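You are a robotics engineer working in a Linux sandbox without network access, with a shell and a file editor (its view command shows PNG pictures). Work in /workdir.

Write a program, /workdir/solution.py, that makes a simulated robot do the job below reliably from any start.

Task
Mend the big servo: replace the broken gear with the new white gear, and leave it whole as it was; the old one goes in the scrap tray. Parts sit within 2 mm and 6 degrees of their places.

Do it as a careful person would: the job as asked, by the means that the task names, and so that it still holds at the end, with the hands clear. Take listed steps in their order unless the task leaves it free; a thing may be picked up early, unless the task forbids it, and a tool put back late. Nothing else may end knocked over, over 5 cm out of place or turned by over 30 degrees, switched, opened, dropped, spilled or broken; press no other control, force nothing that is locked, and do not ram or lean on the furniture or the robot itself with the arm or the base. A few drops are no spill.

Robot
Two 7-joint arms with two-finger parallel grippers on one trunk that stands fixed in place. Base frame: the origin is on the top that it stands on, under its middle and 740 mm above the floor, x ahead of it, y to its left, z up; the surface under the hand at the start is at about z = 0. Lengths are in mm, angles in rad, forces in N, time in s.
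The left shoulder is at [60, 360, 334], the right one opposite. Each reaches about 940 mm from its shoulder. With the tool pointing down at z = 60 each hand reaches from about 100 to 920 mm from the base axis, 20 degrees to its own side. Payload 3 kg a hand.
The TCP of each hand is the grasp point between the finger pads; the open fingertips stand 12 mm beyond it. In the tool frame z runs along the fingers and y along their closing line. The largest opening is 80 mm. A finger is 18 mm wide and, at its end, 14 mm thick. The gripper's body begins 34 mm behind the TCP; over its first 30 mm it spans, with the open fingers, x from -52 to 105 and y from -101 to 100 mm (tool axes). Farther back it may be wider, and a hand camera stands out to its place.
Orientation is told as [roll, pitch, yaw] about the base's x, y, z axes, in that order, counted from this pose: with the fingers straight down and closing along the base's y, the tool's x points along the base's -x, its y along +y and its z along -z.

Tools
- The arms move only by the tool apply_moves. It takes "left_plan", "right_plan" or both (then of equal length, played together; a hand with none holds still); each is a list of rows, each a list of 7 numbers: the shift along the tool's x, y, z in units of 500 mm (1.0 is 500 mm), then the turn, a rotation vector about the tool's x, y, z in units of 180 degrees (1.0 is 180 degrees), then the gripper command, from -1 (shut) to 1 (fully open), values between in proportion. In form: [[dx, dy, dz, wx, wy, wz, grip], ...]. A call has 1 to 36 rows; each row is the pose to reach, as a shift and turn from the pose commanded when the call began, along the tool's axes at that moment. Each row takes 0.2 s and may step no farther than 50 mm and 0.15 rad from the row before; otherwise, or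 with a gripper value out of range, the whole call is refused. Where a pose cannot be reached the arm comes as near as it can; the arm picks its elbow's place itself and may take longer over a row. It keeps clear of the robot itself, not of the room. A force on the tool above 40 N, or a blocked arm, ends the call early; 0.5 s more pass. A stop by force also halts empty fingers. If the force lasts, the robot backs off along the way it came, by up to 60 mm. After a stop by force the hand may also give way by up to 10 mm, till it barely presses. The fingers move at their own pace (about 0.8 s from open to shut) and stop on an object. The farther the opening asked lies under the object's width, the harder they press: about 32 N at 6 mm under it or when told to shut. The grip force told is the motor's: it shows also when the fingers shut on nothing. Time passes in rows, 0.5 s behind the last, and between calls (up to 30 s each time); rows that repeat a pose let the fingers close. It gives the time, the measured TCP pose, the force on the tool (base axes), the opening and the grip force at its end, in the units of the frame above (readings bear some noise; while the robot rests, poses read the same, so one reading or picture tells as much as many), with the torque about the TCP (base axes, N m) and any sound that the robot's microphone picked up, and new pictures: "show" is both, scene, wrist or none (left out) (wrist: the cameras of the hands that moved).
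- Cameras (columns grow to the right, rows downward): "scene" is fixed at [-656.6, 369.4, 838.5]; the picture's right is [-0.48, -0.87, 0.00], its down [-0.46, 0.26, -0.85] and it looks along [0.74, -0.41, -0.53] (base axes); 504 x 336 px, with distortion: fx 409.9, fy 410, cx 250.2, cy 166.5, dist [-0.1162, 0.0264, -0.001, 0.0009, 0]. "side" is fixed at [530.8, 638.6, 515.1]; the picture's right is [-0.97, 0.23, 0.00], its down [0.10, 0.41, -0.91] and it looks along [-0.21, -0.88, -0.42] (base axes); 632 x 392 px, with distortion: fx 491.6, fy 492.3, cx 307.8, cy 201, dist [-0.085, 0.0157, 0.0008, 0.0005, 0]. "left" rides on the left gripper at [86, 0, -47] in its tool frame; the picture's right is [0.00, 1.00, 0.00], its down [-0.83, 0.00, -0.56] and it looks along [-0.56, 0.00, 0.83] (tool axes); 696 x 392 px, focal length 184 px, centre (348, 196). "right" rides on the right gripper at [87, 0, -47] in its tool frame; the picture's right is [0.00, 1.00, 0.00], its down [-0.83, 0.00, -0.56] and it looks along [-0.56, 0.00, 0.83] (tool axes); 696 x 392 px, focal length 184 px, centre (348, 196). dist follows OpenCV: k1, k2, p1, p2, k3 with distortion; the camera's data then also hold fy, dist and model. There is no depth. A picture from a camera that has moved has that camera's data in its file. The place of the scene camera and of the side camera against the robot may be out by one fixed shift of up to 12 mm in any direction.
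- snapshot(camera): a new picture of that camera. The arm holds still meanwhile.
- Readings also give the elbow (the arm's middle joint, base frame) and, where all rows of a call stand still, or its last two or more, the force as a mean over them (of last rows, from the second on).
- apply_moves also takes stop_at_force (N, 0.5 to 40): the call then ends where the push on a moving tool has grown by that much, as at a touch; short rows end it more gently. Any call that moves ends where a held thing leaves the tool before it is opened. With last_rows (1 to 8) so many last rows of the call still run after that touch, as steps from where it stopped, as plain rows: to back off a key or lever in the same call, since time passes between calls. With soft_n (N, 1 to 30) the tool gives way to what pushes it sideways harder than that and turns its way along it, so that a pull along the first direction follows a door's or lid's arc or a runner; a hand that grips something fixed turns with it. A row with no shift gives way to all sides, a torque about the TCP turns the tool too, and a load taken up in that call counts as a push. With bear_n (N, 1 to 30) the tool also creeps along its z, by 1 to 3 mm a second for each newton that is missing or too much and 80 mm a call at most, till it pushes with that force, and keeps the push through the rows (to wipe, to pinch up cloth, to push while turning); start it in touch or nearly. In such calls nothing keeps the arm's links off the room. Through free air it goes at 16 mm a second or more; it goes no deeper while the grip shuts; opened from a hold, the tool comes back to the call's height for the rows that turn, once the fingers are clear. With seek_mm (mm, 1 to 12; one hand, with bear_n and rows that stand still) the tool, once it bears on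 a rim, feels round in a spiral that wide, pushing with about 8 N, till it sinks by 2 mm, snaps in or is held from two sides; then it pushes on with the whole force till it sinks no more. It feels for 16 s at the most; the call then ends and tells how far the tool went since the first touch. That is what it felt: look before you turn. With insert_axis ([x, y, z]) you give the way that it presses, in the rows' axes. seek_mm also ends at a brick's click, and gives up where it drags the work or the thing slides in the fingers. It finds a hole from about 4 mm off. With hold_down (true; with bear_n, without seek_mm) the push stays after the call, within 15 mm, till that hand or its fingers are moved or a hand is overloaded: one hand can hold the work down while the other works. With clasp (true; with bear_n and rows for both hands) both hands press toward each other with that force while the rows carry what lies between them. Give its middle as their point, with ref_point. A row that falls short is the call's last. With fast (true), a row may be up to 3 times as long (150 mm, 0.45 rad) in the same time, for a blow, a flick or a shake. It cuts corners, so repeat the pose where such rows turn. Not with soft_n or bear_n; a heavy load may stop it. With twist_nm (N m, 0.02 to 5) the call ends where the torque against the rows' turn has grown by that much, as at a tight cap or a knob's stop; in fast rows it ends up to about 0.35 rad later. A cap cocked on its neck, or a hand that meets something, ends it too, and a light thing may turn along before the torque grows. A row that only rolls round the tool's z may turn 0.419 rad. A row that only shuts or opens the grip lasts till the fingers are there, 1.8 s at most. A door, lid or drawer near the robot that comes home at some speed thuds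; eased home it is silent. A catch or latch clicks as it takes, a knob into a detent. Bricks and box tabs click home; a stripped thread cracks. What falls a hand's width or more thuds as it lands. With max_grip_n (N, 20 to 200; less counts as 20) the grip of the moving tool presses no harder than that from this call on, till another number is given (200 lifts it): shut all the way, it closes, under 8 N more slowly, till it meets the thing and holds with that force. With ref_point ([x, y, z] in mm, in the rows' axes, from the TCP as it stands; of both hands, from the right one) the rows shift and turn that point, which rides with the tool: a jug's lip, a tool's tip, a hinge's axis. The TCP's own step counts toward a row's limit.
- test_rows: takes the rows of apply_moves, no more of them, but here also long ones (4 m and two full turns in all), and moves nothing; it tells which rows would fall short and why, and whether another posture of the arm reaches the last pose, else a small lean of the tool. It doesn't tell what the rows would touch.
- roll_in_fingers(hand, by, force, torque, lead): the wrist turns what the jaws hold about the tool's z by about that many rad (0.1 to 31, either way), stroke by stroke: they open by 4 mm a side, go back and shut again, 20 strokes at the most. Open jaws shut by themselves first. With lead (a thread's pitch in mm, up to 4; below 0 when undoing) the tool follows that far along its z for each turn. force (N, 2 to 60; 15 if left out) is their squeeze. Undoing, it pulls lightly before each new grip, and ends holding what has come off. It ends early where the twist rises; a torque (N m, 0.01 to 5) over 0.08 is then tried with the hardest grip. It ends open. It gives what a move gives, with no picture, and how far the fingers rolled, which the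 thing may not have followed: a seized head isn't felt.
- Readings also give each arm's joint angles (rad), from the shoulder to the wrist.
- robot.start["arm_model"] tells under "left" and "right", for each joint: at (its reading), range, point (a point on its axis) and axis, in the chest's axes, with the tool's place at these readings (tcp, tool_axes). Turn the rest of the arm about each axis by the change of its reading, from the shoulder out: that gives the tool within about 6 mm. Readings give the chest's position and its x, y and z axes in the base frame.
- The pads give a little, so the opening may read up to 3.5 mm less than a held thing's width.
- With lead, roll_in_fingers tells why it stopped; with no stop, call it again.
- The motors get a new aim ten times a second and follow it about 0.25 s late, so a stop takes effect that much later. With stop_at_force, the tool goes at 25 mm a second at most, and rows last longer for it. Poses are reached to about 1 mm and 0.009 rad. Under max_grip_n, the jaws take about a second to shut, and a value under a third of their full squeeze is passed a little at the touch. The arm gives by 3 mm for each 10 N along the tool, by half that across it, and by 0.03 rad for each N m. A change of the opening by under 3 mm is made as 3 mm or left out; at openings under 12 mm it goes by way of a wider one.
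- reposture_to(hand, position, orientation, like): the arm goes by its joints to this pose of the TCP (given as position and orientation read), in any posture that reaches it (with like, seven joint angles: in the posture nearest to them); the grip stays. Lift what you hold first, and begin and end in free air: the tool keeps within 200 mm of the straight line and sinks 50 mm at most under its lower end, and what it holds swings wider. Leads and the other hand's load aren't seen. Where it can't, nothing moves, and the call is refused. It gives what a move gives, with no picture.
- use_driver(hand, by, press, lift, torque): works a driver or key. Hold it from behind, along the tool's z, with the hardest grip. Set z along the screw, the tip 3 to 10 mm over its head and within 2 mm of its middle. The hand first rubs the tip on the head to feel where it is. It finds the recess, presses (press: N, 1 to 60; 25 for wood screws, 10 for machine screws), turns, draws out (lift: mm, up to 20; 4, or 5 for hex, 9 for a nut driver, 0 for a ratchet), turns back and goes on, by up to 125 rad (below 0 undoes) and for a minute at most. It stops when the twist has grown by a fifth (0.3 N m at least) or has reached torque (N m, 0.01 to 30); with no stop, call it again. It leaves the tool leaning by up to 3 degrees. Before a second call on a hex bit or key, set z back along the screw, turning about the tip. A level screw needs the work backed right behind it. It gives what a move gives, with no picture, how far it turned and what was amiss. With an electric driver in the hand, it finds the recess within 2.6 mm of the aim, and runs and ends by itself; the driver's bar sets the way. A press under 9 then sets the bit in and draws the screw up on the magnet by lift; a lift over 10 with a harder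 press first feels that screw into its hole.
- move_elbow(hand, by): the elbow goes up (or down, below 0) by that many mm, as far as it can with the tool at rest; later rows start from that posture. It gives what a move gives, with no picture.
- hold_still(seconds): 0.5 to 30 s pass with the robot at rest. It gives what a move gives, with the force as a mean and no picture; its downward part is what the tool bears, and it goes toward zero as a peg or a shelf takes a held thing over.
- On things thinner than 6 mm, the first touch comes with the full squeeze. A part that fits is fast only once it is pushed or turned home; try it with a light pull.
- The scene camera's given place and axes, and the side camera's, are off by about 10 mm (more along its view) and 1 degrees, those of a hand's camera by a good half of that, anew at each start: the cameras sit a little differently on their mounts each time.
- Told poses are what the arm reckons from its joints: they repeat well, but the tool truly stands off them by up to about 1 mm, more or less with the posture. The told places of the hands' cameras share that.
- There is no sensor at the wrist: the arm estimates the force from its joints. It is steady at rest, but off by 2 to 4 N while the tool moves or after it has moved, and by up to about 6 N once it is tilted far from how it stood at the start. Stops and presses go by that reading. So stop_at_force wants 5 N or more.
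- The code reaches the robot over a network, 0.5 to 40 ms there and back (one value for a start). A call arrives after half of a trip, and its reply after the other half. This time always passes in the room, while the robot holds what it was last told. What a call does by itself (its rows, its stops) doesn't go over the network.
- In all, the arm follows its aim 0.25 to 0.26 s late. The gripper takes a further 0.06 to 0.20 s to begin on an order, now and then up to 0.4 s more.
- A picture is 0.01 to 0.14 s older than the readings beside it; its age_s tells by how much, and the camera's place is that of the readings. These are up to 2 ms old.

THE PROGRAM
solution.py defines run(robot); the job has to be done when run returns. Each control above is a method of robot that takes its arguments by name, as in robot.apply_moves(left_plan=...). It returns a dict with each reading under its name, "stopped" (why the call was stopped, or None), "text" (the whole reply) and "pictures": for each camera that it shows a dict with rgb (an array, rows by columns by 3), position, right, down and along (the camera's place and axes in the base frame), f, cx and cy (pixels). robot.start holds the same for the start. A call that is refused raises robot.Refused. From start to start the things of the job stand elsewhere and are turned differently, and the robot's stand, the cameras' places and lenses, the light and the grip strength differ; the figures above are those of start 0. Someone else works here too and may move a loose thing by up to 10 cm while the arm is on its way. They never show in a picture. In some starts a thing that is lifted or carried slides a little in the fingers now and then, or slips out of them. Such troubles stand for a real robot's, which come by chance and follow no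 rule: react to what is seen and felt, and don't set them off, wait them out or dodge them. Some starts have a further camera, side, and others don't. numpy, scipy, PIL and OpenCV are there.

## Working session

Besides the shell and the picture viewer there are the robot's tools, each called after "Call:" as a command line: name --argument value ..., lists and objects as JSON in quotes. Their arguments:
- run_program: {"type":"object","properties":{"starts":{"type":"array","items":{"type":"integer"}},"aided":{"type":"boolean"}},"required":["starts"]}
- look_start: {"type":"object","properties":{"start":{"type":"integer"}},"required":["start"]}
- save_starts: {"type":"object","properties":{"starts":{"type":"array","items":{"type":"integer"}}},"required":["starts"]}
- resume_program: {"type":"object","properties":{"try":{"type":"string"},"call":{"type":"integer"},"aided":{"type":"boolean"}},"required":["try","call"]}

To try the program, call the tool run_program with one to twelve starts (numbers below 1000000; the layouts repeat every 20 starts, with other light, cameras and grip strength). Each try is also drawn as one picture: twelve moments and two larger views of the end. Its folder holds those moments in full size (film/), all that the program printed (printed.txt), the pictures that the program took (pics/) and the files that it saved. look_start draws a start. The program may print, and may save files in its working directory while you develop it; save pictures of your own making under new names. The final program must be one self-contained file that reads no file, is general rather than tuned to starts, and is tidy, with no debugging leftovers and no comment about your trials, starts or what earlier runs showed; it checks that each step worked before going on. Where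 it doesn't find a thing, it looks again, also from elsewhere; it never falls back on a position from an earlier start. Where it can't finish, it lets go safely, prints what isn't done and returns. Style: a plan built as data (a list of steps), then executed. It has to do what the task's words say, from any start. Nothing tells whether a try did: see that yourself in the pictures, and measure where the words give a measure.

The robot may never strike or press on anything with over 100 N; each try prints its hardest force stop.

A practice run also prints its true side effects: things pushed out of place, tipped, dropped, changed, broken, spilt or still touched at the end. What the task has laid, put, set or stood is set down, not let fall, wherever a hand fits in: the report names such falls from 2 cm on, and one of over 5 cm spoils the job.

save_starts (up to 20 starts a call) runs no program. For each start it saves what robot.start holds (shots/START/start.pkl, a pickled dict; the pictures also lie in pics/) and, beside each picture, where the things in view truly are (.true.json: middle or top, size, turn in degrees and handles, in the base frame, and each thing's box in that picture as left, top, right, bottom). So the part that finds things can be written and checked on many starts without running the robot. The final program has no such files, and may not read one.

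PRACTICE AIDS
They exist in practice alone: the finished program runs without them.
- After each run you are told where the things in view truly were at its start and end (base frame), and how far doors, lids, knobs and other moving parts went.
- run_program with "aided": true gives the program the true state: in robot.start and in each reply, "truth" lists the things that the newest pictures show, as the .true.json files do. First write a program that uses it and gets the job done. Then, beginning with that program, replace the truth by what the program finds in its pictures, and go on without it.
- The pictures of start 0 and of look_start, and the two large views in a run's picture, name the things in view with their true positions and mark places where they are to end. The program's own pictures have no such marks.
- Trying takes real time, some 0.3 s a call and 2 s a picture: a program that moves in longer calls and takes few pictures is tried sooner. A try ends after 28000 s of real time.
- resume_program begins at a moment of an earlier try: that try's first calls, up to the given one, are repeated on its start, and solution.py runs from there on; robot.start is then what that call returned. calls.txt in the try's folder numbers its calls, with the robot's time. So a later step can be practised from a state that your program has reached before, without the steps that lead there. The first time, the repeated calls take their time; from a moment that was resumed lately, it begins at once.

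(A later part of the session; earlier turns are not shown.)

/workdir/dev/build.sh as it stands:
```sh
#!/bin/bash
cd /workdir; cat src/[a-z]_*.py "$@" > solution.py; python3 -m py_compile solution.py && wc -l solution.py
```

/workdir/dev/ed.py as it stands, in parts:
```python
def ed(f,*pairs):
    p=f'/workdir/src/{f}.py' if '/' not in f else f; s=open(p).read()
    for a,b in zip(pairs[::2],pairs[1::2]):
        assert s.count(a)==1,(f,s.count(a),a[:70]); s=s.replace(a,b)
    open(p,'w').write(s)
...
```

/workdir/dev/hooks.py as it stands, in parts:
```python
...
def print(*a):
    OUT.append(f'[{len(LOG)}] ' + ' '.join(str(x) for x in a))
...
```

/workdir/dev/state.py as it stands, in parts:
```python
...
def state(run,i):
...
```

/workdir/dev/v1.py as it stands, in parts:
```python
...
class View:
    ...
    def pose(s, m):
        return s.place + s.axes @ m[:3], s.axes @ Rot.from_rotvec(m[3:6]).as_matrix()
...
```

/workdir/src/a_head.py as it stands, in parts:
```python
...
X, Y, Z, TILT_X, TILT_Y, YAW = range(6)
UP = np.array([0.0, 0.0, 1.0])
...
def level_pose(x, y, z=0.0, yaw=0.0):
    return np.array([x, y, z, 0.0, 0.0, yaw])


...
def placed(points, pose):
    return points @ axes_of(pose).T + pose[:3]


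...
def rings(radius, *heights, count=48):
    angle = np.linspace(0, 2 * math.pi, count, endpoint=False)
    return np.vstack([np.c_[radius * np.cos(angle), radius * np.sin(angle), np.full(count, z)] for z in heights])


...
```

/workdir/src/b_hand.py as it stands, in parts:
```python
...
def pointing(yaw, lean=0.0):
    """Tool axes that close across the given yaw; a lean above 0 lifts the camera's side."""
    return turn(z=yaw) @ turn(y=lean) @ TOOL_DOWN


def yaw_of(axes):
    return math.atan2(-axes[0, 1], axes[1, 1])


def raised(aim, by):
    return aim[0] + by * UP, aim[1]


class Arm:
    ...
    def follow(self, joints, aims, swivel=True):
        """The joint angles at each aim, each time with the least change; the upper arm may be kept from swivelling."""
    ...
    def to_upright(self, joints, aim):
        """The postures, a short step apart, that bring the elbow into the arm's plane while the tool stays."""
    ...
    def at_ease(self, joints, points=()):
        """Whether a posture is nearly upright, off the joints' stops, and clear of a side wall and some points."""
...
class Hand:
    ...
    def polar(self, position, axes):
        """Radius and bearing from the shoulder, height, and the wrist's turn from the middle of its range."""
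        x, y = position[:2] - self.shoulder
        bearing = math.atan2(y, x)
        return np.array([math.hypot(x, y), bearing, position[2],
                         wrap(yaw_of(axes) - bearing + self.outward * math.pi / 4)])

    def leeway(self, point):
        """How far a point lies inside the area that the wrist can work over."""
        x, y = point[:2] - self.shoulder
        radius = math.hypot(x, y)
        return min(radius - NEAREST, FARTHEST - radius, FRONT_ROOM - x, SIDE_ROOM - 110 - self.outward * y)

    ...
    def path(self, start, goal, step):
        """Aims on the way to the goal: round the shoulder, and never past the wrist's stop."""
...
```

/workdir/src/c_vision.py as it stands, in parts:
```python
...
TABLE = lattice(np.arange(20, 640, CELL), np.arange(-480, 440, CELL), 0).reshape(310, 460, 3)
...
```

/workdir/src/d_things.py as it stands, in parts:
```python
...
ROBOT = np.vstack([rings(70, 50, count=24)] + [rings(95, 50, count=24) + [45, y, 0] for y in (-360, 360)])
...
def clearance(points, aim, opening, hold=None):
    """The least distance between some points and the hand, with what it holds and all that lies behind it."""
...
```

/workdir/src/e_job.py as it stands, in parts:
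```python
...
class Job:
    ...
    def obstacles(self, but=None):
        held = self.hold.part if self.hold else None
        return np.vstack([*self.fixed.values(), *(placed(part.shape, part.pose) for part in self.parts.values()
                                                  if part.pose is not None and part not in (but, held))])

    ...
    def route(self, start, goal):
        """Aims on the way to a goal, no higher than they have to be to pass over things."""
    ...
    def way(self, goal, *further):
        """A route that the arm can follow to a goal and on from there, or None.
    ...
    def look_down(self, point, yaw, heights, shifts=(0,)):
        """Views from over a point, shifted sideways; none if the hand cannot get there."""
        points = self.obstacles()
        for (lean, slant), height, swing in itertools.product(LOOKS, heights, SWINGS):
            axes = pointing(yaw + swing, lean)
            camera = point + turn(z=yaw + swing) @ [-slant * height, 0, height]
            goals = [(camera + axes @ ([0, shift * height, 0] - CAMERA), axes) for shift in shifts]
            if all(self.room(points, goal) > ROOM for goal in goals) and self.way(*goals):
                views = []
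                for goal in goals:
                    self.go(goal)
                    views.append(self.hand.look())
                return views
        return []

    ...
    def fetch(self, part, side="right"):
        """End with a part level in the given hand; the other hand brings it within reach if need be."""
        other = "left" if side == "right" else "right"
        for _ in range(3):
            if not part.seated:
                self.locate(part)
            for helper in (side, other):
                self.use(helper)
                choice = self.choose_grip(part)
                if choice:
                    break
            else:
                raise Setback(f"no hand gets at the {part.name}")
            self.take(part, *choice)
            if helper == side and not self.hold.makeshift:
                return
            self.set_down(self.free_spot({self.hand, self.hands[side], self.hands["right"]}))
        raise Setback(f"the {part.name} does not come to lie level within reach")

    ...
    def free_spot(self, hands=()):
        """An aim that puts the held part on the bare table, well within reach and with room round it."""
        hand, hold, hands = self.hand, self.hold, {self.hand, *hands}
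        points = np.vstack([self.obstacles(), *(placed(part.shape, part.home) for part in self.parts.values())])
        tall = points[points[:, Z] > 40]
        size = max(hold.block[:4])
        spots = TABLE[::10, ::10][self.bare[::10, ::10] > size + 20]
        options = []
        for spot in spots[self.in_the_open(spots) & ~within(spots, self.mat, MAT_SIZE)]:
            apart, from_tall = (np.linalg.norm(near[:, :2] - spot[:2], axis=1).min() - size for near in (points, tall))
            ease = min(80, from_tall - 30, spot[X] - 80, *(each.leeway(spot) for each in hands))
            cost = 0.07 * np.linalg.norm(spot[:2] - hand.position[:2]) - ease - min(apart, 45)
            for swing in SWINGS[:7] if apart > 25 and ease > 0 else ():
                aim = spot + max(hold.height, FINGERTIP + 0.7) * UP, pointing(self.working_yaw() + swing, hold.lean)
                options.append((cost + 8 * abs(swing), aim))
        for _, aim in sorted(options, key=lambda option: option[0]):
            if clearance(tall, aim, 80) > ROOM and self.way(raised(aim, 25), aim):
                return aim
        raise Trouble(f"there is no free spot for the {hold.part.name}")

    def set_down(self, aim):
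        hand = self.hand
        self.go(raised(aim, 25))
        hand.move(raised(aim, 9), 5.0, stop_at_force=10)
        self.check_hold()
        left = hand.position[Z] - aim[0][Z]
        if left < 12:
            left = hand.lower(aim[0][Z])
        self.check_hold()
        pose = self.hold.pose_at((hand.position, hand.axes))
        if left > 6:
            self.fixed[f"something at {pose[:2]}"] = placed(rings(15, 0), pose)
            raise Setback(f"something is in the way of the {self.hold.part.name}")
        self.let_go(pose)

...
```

```bash
cd /workdir; cat dev/hooks.py; cat dev/ed.py; cat dev/ev.sh; cat dev/state.py; cat dev/lg.py; cat dev/q11.py; ls runs | tail -20; ls dev
```

```text
# ======== practice hooks ========
import pickle, sys, time, traceback, builtins
NAMES = {'disc': 'servo disc', 'cover': 'gear cover'}
LOG = []
STD = ('time:', 'left_', 'right_', 'chest', 'head pan', 'left joints allow', 'right joints allow', 'stops so far', 'hardest press')
OUT = []; KEY = []
def print(*a):
    OUT.append(f'[{len(LOG)}] ' + ' '.join(str(x) for x in a))
def key(*a):
    print(*a); KEY.append(OUT[-1])
class Rec:
    def __init__(s, robot):
        s._r = robot; s.start = robot.start; s.Refused = robot.Refused; s.truth = {}; s.job = None; s.note(robot.start); s.rel = None; s.seen = {}; s.lastheld = {}
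    def note(s, r):
        for t in r.get('truth') or []:
            if 'centre' in t: s.truth[t['name']] = t
    def __getattr__(s, name):
        def call(**kw):
            r = getattr(s._r, name)(**kw)
            if name == 'test_rows':
                if 'every row' not in r['text']: print('      test', len(list(kw.values())[0]), r['text'][r['text'].find('(row'):].split(';')[0])
                return r
            old = dict(s.truth); s.note(r); j = s.job; r0 = r
            side = kw.get('hand') or kw.get('camera') or ('left' if 'left_plan' in kw else 'right'); hand = j.hands[side]
            if name == 'snapshot': r = {**hand.reply, 'stopped': None, **r}
            e = {k: v for k, v in r.items() if k not in ('pictures', 'text')}
            f = sys._getframe(1); st = []
            while f and f.f_code.co_name != 'insist':
                if f.f_code.co_name[0] != '<': st.append(f.f_code.co_name)
                f = f.f_back
            load = j.hold.part.name if j.hold else None
            e.update(call=name, stack=st[::-1], load=load, side=side, mount=hand.mount.copy(), aim=hand.aim,
                     poses={k: None if p.pose is None else p.pose.copy() for k, p in j.parts.items()},
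                     homes={k: p.home for k, p in j.parts.items()}, hold=j.hold and (j.hold.offset, j.hold.axes))
            e['pictures'] = {k: {**p, 'rgb': cv2.imencode('.png', p['rgb'])[1]} for k, p in (r.get('pictures') or {}).items()}
            LOG.append(e)
            for l in r['text'].split('\n'):
                if l and not l.startswith(STD) and name not in ('snapshot', 'move_elbow') and not l.startswith('stopped in'): print('   >>', l[:150])
            if name == 'reposture_to': print('   elbow', r[side + '_elbow'], 'off', (np.array(r[side + '_joint angles']) - kw['like']).round(2), (np.array(r[side + '_position']) - kw['position']).round(1), 'dt %.1f' % (r['time'] - LOG[-2]['time']), 'dev %.1f' % max(np.linalg.norm(hand.arm.skeleton(hand.joints + t * (np.array(r[side + '_joint angles']) - hand.joints))[2][0] - kw['position']) for t in (.3, .5, .7)))
            if r.get('stopped'): print('   STOP', r['stopped'].split(';')[0][-70:], r[side + '_position'], '/'.join(st[::-1]))
            held = NAMES.get(load, load)
            now = {t['name'] for t in r.get('truth') or []}
            for k, t in s.truth.items():
                if k in old and k != held and s.seen.get(k, 0) > s.lastheld.get(k, -1) and not (k == 'ball bearing' and held == 'output gear'):
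                    d = np.array(t['centre']) - old[k]['centre']
                    if np.abs(d).max() > 2 or abs(t['tilt'] - old[k]['tilt']) > 3: print('   MOVED', k, old[k]['centre'], '->', t['centre'], 'tilt', t['tilt'], 'tcp', r[side + '_position'], '/'.join(st[::-1]))
            for k in now: s.seen[k] = len(LOG)
            if held: s.lastheld[held] = len(LOG)
            if held == 'output gear': s.lastheld['ball bearing'] = len(LOG)
            if held in now:
                R = Rotation.from_euler('xyz', r[side + '_orientation']).as_matrix() @ TOOL_DOWN
                rel = np.r_[(np.array(s.truth[held]['centre']) - r[side + '_position']) @ R, s.truth[held]['tilt'] / 3]
                if s.rel is None: s.rel = rel
                if np.abs(rel - s.rel).max() > 1.6:
                    print('   SLID', held, s.rel.round(1), '->', rel.round(1), 'tilt', s.truth[held]['tilt'], 'tcp', r[side + '_position'], 'w', r[side + '_gripper_width'], '/'.join(st[::-1])); s.rel = rel
            elif held is None: s.rel = None
            return r0
        return call
_run, _init = run, Job.__init__
def init(self, robot):
    robot.job = self; self.rec = robot; _init(self, robot)
Job.__init__ = init
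def fmt(p): return None if p is None else '(%.1f %.1f %.1f | %.0f %.0f %.1f)' % (*p[:3], *np.degrees(p[3:]))
def wrapm(owner, name, after):
    f = getattr(owner, name) if owner else globals()[name]
    def g(*a, **k):
        r = f(*a, **k); after(r, *a); return r
    g.__code__ = g.__code__.replace(co_name='<w>')
    if owner: setattr(owner, name, g)
    else: globals()[name] = g
def tr(job, part):
    t = job.rec.truth.get(NAMES.get(part.name, part.name))
    if not t: return ''
    c = np.array(t['centre'][:2]) + (17 * np.array([math.cos(math.radians(t['yaw'])), math.sin(math.radians(t['yaw']))]) if part.boxy else 0)
    return 'true (%.0f %.0f %.0f | %d %.0f)' % (*c, t['foot_top_z'][0], t['tilt'], t['yaw'])
wrapm(Job, 'inspect', lambda r, j, p, g: print('  inspect', p.name, r, fmt(p.pose) if r else 'guess ' + fmt(g), tr(j, p)))
wrapm(Job, 'learn_mount', lambda r, j, v: print('  mount', j.hand.mount.round(3), fmt(j.servo), fmt(j.parts['disc'].home)))
wrapm(Job, 'take', lambda r, j, p, *a: print('  took', p.name, j.hand.side, 'w', j.hand.width, j.hold.offset.round(1)))
wrapm(Job, 'let_go', lambda r, j, p: print('  let go', fmt(p)))
wrapm(Job, 'find_tray', lambda r, j, v: print('  tray', r, len(v), fmt(j.tray)))
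wrapm(Job, 'sits', lambda r, j, p: print('  sits', p.name, r, tr(j, p)))
wrapm(Hand, 'lower', lambda r, h, z: r and print('  lower left %.1f' % r, h.position, h.force))
wrapm(View, 'find_mark', lambda r, v, m, w, n, reach: reach == 6 and print('  mark', (r[0] - n).round(1), round(r[1], 2)))
_insist = insist
def insist(job, step, arguments):
    print(step.__name__, *arguments); return _insist(job, step, arguments)
def run(robot):
    rec = Rec(robot); t0 = time.process_time()
    try: _run(rec)
    except Exception: print(traceback.format_exc()[-900:])
    pickle.dump(LOG, open('log.pkl', 'wb'))
    open('out.txt', 'w').write('\n'.join(OUT) + '\n')
    builtins.print('calls', len(LOG), 'cpu %.0f' % (time.process_time() - t0), 'setbacks', sum('setback:' in l for l in OUT), '|', OUT[-1][-300:])
def ed(f,*pairs):
    p=f'/workdir/src/{f}.py' if '/' not in f else f; s=open(p).read()
    for a,b in zip(pairs[::2],pairs[1::2]):
        assert s.count(a)==1,(f,s.count(a),a[:70]); s=s.replace(a,b)
    open(p,'w').write(s)
def cut(f,a,b,new):
    p=f'/workdir/src/{f}.py'; s=open(p).read(); i=s.index(a); j=s.index(b,i) if b else len(s)
    open(p,'w').write(s[:i]+new+s[j:])
#!/bin/bash
# notable events of a run
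cd /workdir/runs; for d in $(ls -d ${1}_start* | sort -V); do echo "== $d"; grep -hE "${3:-SLID|MOVED|STOP|thud|setback|Stopped|Error|False|lower left|leant|>> [^h]}" $d/out.txt | sed -E 's/ +/ /g; s/\.0([],])/\1/g; s/\/(go|travel|play|move|rise)//g' | cut -c1-170 | head -${2:-10}; done
import pickle,time,glob,sys
exec(open('/workdir/dev/lg.py').read()); exec(open('/workdir/src/e_job.py').read())
def state(run,i):
    L=pickle.load(open(f'/workdir/runs/{run}/log.pkl','rb'))
    class Rb:
        start=pickle.load(open(f"/workdir/shots/{int(run.split('start')[1])%20}/start.pkl",'rb')); Refused=KeyError
        def test_rows(s,**k): return {'text':'every row is in reach'}
    j=Job(Rb()); V=[]
    for v in pics(run):
        V.append(v)
        if len(V)==4: break
    e=L[i-1]
    for v in V: v.hand=j.hand
    j.hand.mount=e['mount'] if e['side']=='right' else L[45]['mount']
    j.place_leaflet(V); j.servo=e['homes']['cover']*[1,1,0,1,1,1]; j.fixed['servo']=placed(CASE,j.servo)
    j.mat,j.bare=find_mat(V),bare_reach(V); j.fixed['mat']=placed(MAT,j.mat); j.find_tray(V)
    for k,p in j.parts.items(): p.home,p.pose=e['homes'][k],e['poses'][k]; p.seated=p.pose is not None and p.pose[2]>40
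    for h in j.hands.values(): h.reply=e; h.aim=h.position,h.axes
    j.V=V; return j
import pickle,time,glob,sys
for f in sorted(glob.glob('/workdir/src/[a-d]_*.py')): exec(open(f).read())
NAMES = {'disc': 'servo disc', 'cover': 'gear cover'}
class H: pass
def pics(run):
    L=pickle.load(open(f'/workdir/runs/{run}/log.pkl','rb'))
    for i,e in enumerate(L):
        for k,p in e['pictures'].items():
            h=H(); h.mount=e['mount'] if i>40 else L[45]['mount']
            v=View({**p,'rgb':cv2.imdecode(p['rgb'],-1)},h)
            v.e=e; v.i=i+1; v.run=run; v.stack='/'.join(e['stack']); s=e['side']
            v.tcp=np.array(e[s+'_position']); v.R=Rotation.from_euler('xyz', e[s+'_orientation']).as_matrix() @ TOOL_DOWN
            v.truth={t['name']:t for t in e.get('truth') or [] if 'centre' in t}
            yield v
def top(v,xy,z,half=24,res=0.3):
    g=np.arange(-half,half,res); G=np.stack(np.meshgrid(g+xy[0],g+xy[1],[z],indexing='ij'),-1)[:,:,0]
    px=v.project(G).astype(np.float32)
    return cv2.remap(v.rgb,px[...,0],px[...,1],cv2.INTER_CUBIC)
def gam(im,g=0.7): return 255*(np.clip(im,0,255)/255)**g
def lab(im,t):
    im=np.ascontiguousarray(np.clip(im if im.ndim==3 else np.dstack([im]*3),0,255).astype(np.uint8)); cv2.putText(im,t,(2,11),0,0.4,(255,255,0),1); return im
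def save(ims,cols,name='a',sc=1):
    ims=[np.clip(i if i.ndim==3 else np.dstack([i]*3),0,255).astype(np.uint8) for i in ims]
    while len(ims)%cols: ims.append(np.zeros_like(ims[0]))
    im=np.vstack([np.hstack(ims[i:i+cols]) for i in range(0,len(ims),cols)])[:,:,::-1]
    cv2.imwrite(f'/workdir/v/{name}.png',cv2.resize(im,None,fx=sc,fy=sc,interpolation=cv2.INTER_AREA if sc<1 else cv2.INTER_CUBIC))
def target(v):
    P=v.e['poses']; c=v.camera()[0][:2] if 'look_down' in v.stack else v.tcp[:2]
    return min((k for k in P if P[k] is not None and P[k][2]<30),key=lambda k:np.linalg.norm(P[k][:2]-c))
RUNS=['016_start0']+[f'017_start{n}' for n in (1,2,4,5,6)]
def plot(D,names,w=1300,h=230,lim=330):
    im=np.full((h,w,3),255,np.uint8); D=np.array(D,float); cols=[(255,0,0),(0,0,0),(0,160,0),(0,0,255),(255,0,255),(0,190,190),(200,140,0)]
    for g in range(-300,301,100): cv2.line(im,(0,int(h/2-g*h/2/lim)),(w,int(h/2-g*h/2/lim)),(200,200,200) if g else (120,120,120),1)
    for k in range(D.shape[1]):
        cv2.polylines(im,[np.c_[np.linspace(0,w,len(D)),h/2-D[:,k]*h/2/lim].astype(np.int32)],False,cols[k],1,cv2.LINE_AA); cv2.putText(im,names[k],(5+90*k,12),0,0.45,cols[k],1)
    return im
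exec(open('dev/state.py').read())
ims=[]
for run in ['019_start%d'%n for n in (2,3,8,12,13,15)]+['021_start%d'%n for n in (7,9,10,17)]+['018_start0','018_start6']:
    L=pickle.load(open(f'runs/{run}/log.pkl','rb')); i=[k for k,e in enumerate(L) if 'take_off' in e['stack']][0]+1
    j=state(run,i); h=j.hand
    im=np.clip(gam(np.max([v.sample(TABLE) for v in j.V[1:3]],0)),0,255).astype(np.uint8).copy()
    px=lambda p:(int((p[1]+480)/2),int((p[0]-20)/2))
    for p in j.obstacles(): cv2.circle(im,px(p),0,(255,255,0) if p[2]>40 else (0,255,255),-1)
    for k,n in enumerate(['disc','cover','output gear','brass gear','white gear']):
        p=j.parts[n]; g=p.grip; pos=placed(np.array([g.along,0,g.height]),p.pose); A=pointing(j.working_yaw())
        def put(pos,A):
            h.reply=dict(h.reply); h.reply['right_position']=pos; h.reply['right_orientation']=Rotation.from_matrix(A@TOOL_DOWN).as_euler('xyz')
            h.reply['right_joint angles']=list(h.arm.follow(h.arm.to_upright(h.joints,h.aim)[-1],h.path(h.aim,(pos,A),25),False))[-1]; h.aim=(pos,A)
        put(pos,A); j.hold=Hold(p,g,h); put(pos+45*UP,A); h.opening=0
        aim=j.free_spot(); p.pose=j.hold.pose_at(aim); p.seated=False; j.hold=None
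        cv2.circle(im,px(aim[0]),8,(255,0,0),1); cv2.putText(im,str(k),px(aim[0]+[8,-8,0]),0,.4,(255,255,255),1)
    ims.append(lab(im[::-1,::-1][60:,30:-20],run))
save(ims,3,'a',0.9)
019_start17
019_start18
019_start2
019_start3
019_start7
019_start8
019_start9
020_start0
021_start10
021_start17
021_start7
021_start9
022_start10
023_start10
024_start10
024_start15
024_start16
024_start18
024_start7
024_start9
build.sh
e1.py
e10.py
e11.py
e12.py
e2.py
e3.py
e4.py
e5.py
e6.py
e7.py
e8.py
e9.py
ed.py
ev.sh
hooks.py
kin.py
lg.py
lib.py
mont.py
pm.py
q1.py
q10.py
q11.py
q2.py
q3.py
q4.py
q5.py
q6.py
q7.py
q8.py
q9.py
s1.py
state.py
t1.py
t10.py
t2.py
t3.py
t4.py
t5.py
t6.py
t7.py
t8.py
t9.py
tl.py
truthloc.py
v1.py
```

```bash
cd /workdir; grep -vE "^\[[0-9]+\] +(test|elbow)" runs/024_start10/out.txt | head -90 | cut -c1-170; python3 dev/q11.py
```

```text
[0] survey
[33]   mount [-4.873e+00 -9.550e-01  1.268e+00 -4.000e-03 -1.200e-02  0.000e+00] (202.7 32.6 0.0 | 0 0 90.2) (202.7 32.6 79.0 | 0 0 89.8)
[33]   tray True 4 (309.0 -42.5 0.0 | 0 0 112.6)
[33] find_new white gear
[44]   inspect white gear True (182.2 216.9 5.8 | 0 0 90.2) true (182 217 6 | 0 -105)
[44] take_off disc
[57]    >> heard: pop
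[58]   took disc right w 33.0 [ 0.3  0.  14.1]
[67]   let go (380.8 258.6 0.5 | 0 0 89.4)
[67] take_off cover
[83]    >> heard: pop
[84]   took cover right w 31.5 [17.9  0.  23.8]
[93]   let go (200.7 -119.0 0.5 | 0 0 90.1)
[93] take_off output gear
[111]   took output gear right w 8.2 [ 0.6 -0.  25.2]
[120]   let go (340.2 98.5 0.4 | 0 0 90.2)
[120] take_off brass gear
[134]   took brass gear right w 10.4 [ 0.2  0.  17.4]
[143]   let go (360.9 198.5 0.2 | 0 0 118.9)
[143] scrap broken gear
[148]   tray True 2 (310.1 -42.8 0.0 | 0 0 112.1)
[165]   took broken gear right w 10.4 [ 0.3  0.  16.6]
[174]   let go (318.2 -41.1 4.3 | 0 0 22.2)
[179]   tray True 2 (310.4 -42.8 0.0 | 0 0 112.0)
[183]   inspect broken gear True (318.2 -41.0 3.8 | 0 0 22.2) true (318 -41 4 | 0 -158)
[183] put_on white gear
[187]   inspect white gear True (182.4 217.1 4.7 | 0 0 90.2) true (182 217 6 | 0 -105)
[205]   took white gear right w 10.4 [ 0.5 -0.  17.7]
[225]   let go (202.7 32.6 53.0 | 0 0 90.2)
[228]   mark [ 0.4  0.2 -0. ] 0.96
[228]   sits white gear True true (203 33 53 | 0 -104)
[228] put_on brass gear
[232]   inspect brass gear True (360.1 198.4 0.9 | 0 0 118.9) true (360 199 0 | 0 -61)
[249]   took brass gear right w 10.2 [-0.1  0.  17.4]
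[267]   let go (202.7 51.6 57.5 | 0 0 90.2)
[270]   mark [0.1 0.3 0. ] 0.62
[270]   sits brass gear True true (203 52 58 | 0 -90)
[270] put_on output gear
[274]   inspect output gear True (339.9 98.5 0.4 | 0 0 90.2) true (340 99 0 | 0 -90)
[291]   took output gear right w 8.2 [ 0.4 -0.  26.1]
[307]   let go (202.7 32.6 62.0 | 0 0 90.2)
[310]   mark [ 0.1 -0.1  0. ] 1.25
[310]   sits output gear True true (203 33 62 | 0 -89)
[310] put_on cover
[314]   inspect cover True (200.5 -118.9 1.0 | 0 0 89.9) true (201 -118 0 | 0 -90)
[331]   took cover right w 31.5 [ 3.8  0.  30.6]
[340]   let go (202.1 -118.5 1.1 | 0 0 90.2)
[345]   inspect cover True (201.5 -118.1 0.7 | 0 0 90.5) true (202 -118 0 | 0 -89)
[358]   took cover right w 31.5 [ 2.5 -0.  31.4]
[367]   let go (181.7 -117.8 1.0 | 0 0 90.1)
[372]   inspect cover True (181.4 -117.9 0.5 | 0 0 90.1) true (182 -118 0 | 0 -90)
[394]   took cover right w 31.5 [-10.1  -0.   28.4]
[404]   let go (191.9 -84.7 0.4 | 0 0 -61.3)
[404] setback: the cover does not come to lie level within reach
[415]   inspect cover True (191.8 -85.1 0.5 | 0 0 -61.6) true (192 -85 0 | 0 119)
[433]   took cover right w 31.5 [-9.7  0.  28.3]
[442]   let go (191.5 -85.2 0.1 | 0 0 -60.5)
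[452]   inspect cover True (190.8 -85.2 0.7 | 0 0 -60.7) true (190 -85 0 | 0 120)
[470]   took cover right w 31.5 [-10.   -0.   28.6]
[479]   let go (192.0 -85.1 0.7 | 0 0 -61.3)
[512]   inspect cover True (191.6 -85.4 0.9 | 0 0 -61.3) true (192 -85 0 | 0 119)
[540]   took cover right w 31.5 [-9.2  0.  28.7]
[549]   let go (192.3 -86.0 0.8 | 0 0 -61.5)
[549] setback: the cover does not come to lie level within reach
[560]   inspect cover True (192.1 -86.2 1.2 | 0 0 -60.7) true (192 -86 0 | 0 119)
[580]   took cover right w 31.5 [-9.9 -0.  28.2]
[590]   let go (192.2 -85.4 1.2 | 0 0 -61.2)
[624]   inspect cover True (191.3 -85.6 1.4 | 0 0 -61.4) true (192 -85 0 | 0 119)
[655]   took cover right w 31.5 [-9.3  0.  28.2]
[664]   let go (192.2 -86.5 1.3 | 0 0 -61.1)
[674]   inspect cover True (191.6 -86.3 1.0 | 0 0 -61.3) true (192 -86 0 | 0 119)
[691]   took cover right w 31.5 [-28.4  -0.   16.5]
[698]   lower left 4.0 [ 179.9 -100.1   31.3] [ 1.3 -0.9  0.7]
[700]   let go (179.8 -81.7 4.2 | 0 0 -89.6)
[700] setback: the cover does not come to lie level within reach
[708]   inspect cover True (179.3 -80.8 0.9 | 0 0 -89.9) true (180 -81 0 | 0 91)
[722]   took cover right w 31.5 [-27.9  -0.   16.6]
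[731]   let go (180.0 -82.2 1.1 | 0 0 -89.8)
[737]   inspect cover True (179.4 -82.2 1.2 | 0 0 -90.3) true (180 -82 0 | 0 90)
[755]   took cover right w 31.5 [-27.2   0.   16.2]
[764]   let go (179.6 -82.6 1.2 | 0 0 -89.9)
[770]   inspect cover True (179.1 -82.4 1.9 | 0 0 -90.0) true (180 -82 0 | 0 90)
[789]   took cover right w 31.5 [-27.2  -0.   16.2]
[797]   lower left 1.7 [ 179.7 -100.    28.2] [ 0.   0.4 -0.2]
[799]   let go (179.6 -82.5 1.8 | 0 0 -89.7)
[799] setback: the cover does not come to lie level within reach
[810]   inspect cover True (179.4 -81.7 0.3 | 0 0 -90.2) true (180 -82 0 | 0 90)
[826]   took cover right w 31.5 [-27.7  -0.   16.2]
[835]   let go (179.7 -82.4 0.2 | 0 0 -89.8)
[841]   inspect cover True (176.6 -82.3 1.9 | 0 0 -90.3) true (177 -82 0 | 0 90)
```

View /workdir/v/a.png

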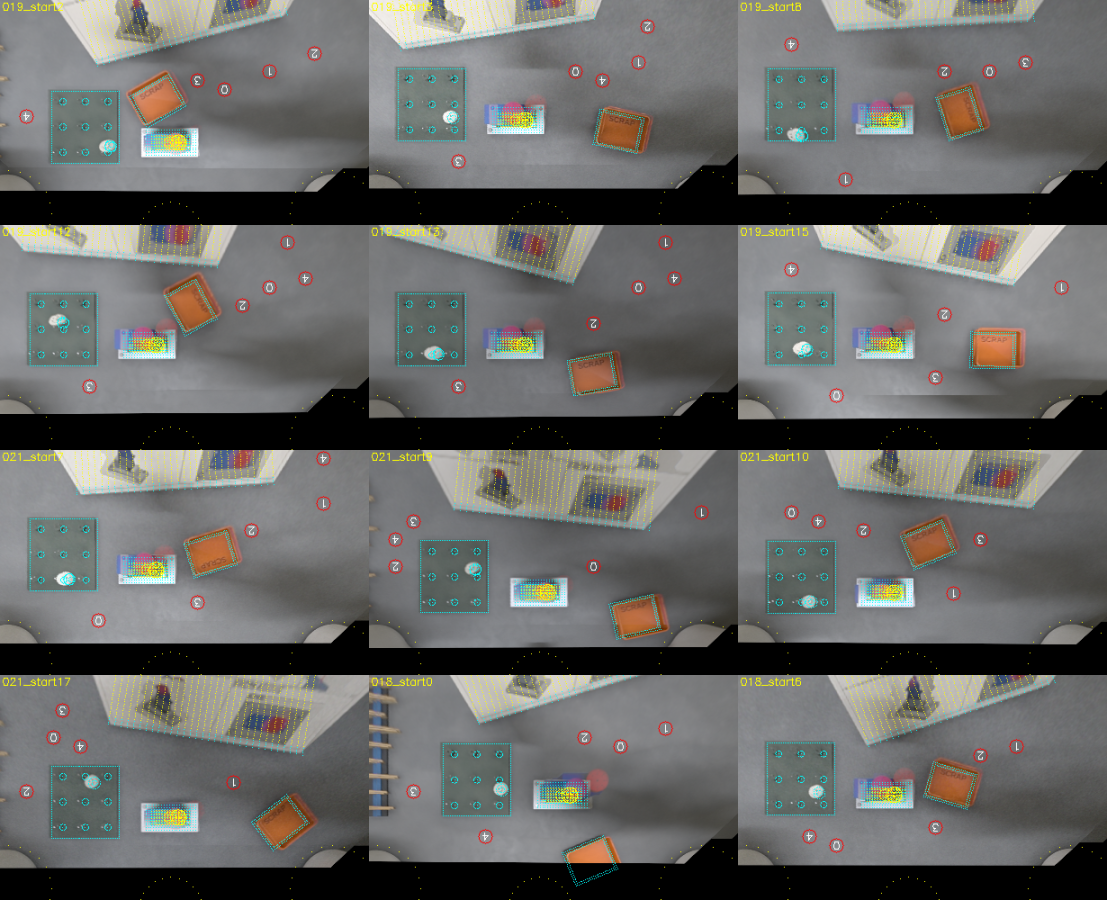

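```bash
cd /workdir; sed -n '/put_on cover/,/\[345\]/p' runs/024_start10/out.txt | head -30 | cut -c1-200; python3 - <<'E'
exec(open('dev/state.py').read())
j=state('024_start10',314); p=j.parts['cover']; h=j.hand
p.pose=level_pose(200.5,-118.9,1.0,math.radians(89.9))
tip=placed(np.array([17.,0,0]),p.pose)+12*UP
pts=j.obstacles(but=p)
for yaw in (p.pose[YAW],p.pose[YAW]+math.pi):
  aim=tip+12*UP,pointing(yaw)
  print(yaw,h.leeway(aim[0]),h.polar(*aim),[clearance(pts,aim,31.4+2*g) for g in (6,4)],j.way(raised(aim,35),aim) is not None)
  for k,v in j.fixed.items(): print('  ',k,clearance(v,aim,43))
E
```

```text
[310] put_on cover
[314]   inspect cover True (200.5 -118.9 1.0 | 0 0 89.9) true (201 -118 0 | 0 -90)
[331]   took cover right w 31.5 [ 3.8  0.  30.6]
[340]   let go (202.1 -118.5 1.1 | 0 0 90.2)
[345]   inspect cover True (201.5 -118.1 0.7 | 0 0 90.5) true (202 -118 0 | 0 -89)
1.5690509975429023 23.877840178964277 [ 2.93877840e+02  1.07220280e+00  2.50000000e+01 -2.88549964e-01] [np.float64(35.00164726332513), np.float64(36.745008014119335)] False
   robot 42.646192471522326
   leaflet 115.70241981613584
   servo 66.73992604516734
   mat 219.59431681886113
   tray 35.174754319360666
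4.7106436511326955 23.877840178964277 [293.87784018   1.0722028   25.           2.85304269] [np.float64(16.71532435332044), np.float64(16.71532435332044)] False
   robot 42.64619247152232
   leaflet 115.70241981613582
   servo 18.152097875573226
   mat 168.66058971799023
   tray 35.174754319360645
```

```bash
cd /workdir; python3 - <<'E'
exec(open('dev/state.py').read())
np.set_printoptions(precision=2,suppress=True,linewidth=200)
j=state('024_start10',314); p=j.parts['cover']; h=j.hand
print(h.arm.limits.T)
print(h.joints,h.position)
aim=(np.array([200.5,-101.9,25.]),pointing(1.569))
aims=j.route(h.aim,raised(aim,35))+h.path(raised(aim,35),aim,25)
for a,q in zip(aims,h.arm.follow(h.arm.to_upright(h.joints,h.aim)[-1],aims,False)): print(a[0],round(yaw_of(a[1]),2),q,h.arm.at_ease(q))
# radius limit by height
for z in (15,25,60,100,150,200,292):
  out=[]
  for r in range(240,340,10):
    g=(np.array([60+r*math.cos(1.0),-360+r*math.sin(1.0),z]),pointing(1.569))
    q=list(h.arm.follow(h.arm.to_upright(h.joints,h.aim)[-1],h.path(h.aim,g,25),False))[-1]
    out.append('%d:%s'%(r,'ok' if h.arm.at_ease(q) else 'q4=%.2f'%q[3]))
  print(z,out)
E
```

```text
[[-2.86 -1.73 -2.86  0.1  -2.86 -0.58 -3.65]
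 [ 2.86  1.73  2.86  3.04  2.86  3.12  2.08]]
[ 1.06  0.03  0.13  2.93 -0.02  0.17 -0.36] [182.1 -53.2  77.3]
[182.1 -53.2  77.3] 1.57 [ 1.19  0.03  0.    2.93 -0.01  0.17 -0.37] True
[189.32 -69.38  60.  ] 1.57 [ 1.15  0.08  0.    2.96 -0.01  0.1  -0.41] True
[195.45 -85.64  60.  ] 1.57 [ 1.11  0.07  0.    2.99 -0.01  0.08 -0.45] True
[ 200.5 -101.9   60. ] 1.57 [ 1.07  0.05  0.    3.03 -0.    0.06 -0.49] False
[ 200.5 -101.9   60. ] 1.57 [ 1.07  0.05  0.    3.03 -0.    0.06 -0.49] False
[ 200.5 -101.9   42.5] 1.57 [ 1.07  0.14  0.    3.01 -0.01 -0.01 -0.49] True
[ 200.5 -101.9   25. ] 1.57 [ 1.07  0.24  0.    2.99 -0.   -0.08 -0.5 ] True
15 ['240:q4=3.11', '250:q4=3.09', '260:q4=3.06', '270:q4=3.04', '280:ok', '290:ok', '300:ok', '310:ok', '320:ok', '330:ok']
25 ['240:q4=3.13', '250:q4=3.11', '260:q4=3.08', '270:q4=3.05', '280:q4=3.03', '290:ok', '300:ok', '310:ok', '320:ok', '330:ok']
60 ['240:q4=3.18', '250:q4=3.15', '260:q4=3.12', '270:q4=3.10', '280:q4=3.07', '290:q4=3.04', '300:ok', '310:ok', '320:ok', '330:ok']
100 ['240:q4=3.22', '250:q4=3.19', '260:q4=3.15', '270:q4=3.12', '280:q4=3.09', '290:q4=3.06', '300:q4=3.04', '310:ok', '320:ok', '330:ok']
150 ['240:q4=3.22', '250:q4=3.19', '260:q4=3.16', '270:q4=3.13', '280:q4=3.10', '290:q4=3.07', '300:q4=3.04', '310:ok', '320:ok', '330:ok']
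200 ['240:q4=3.17', '250:q4=3.15', '260:q4=3.12', '270:q4=3.09', '280:q4=3.06', '290:q4=3.03', '300:q4=3.00', '310:q4=2.98', '320:q4=2.95', '330:ok']
292 ['240:q4=3.00', '250:q4=2.98', '260:q4=2.96', '270:q4=2.94', '280:q4=2.91', '290:q4=2.89', '300:q4=2.87', '310:q4=2.84', '320:q4=2.82', '330:q4=2.79']
```

```bash
cd /workdir; cp -r src old/src_ctx4; python3 - <<'E'
exec(open('dev/ed.py').read())
ed('e_job',
'''            ease = min(80, from_tall - 30, spot[X] - 80, *(each.leeway(spot) for each in hands))
''','''            ease = min(80, from_tall - 30, spot[X] - 100, np.linalg.norm(spot[:2] - self.hands["left"].shoulder) - 190,
                       *(each.leeway(spot) - 35 for each in hands))
''',
'''            self.fixed[f"something at {pose[:2]}"] = placed(rings(15, 0), pose)
''','''            self.shun(pose)
''',
'''    def set_down(self, aim):''','''    def shun(self, pose):
        """Set nothing down near this place any more."""
        self.bare[np.linalg.norm(TABLE[..., :2] - pose[:2], axis=-1) < 50] = 0

    def set_down(self, aim):''',
'''            self.set_down(self.free_spot({self.hand, self.hands[side], self.hands["right"]}))
''','''            self.shun(part.pose)
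            self.set_down(self.free_spot({self.hands[side], self.hands["right"]}))
''',
'''        points = self.obstacles()
        for (lean, slant), height, swing''','''        points = np.vstack([self.obstacles(), ROBOT + 300 * UP])
        for (lean, slant), height, swing''')
E
python3 dev/q11.py
```

```text
(no output)
```

View /workdir/v/a.png

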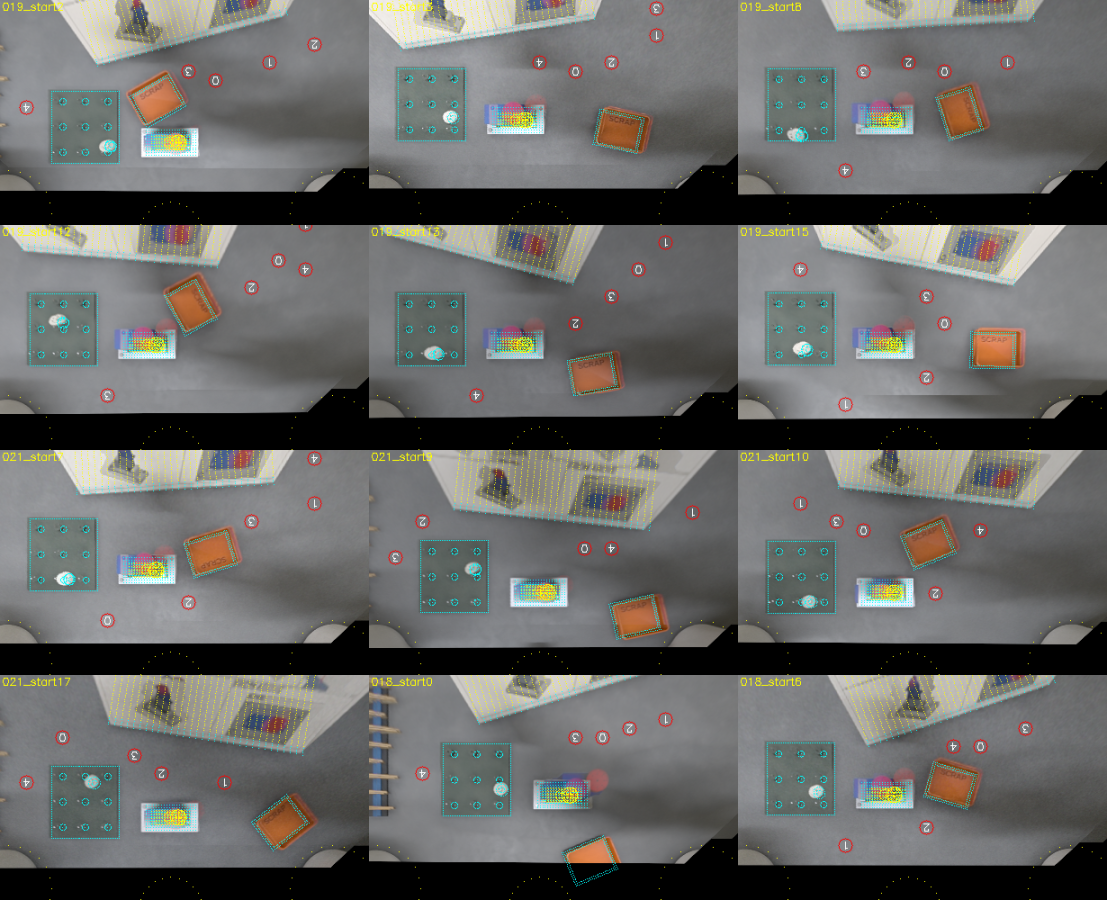

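```bash
cd /workdir; dev/build.sh dev/hooks.py
```

```text
1303 solution.py
```

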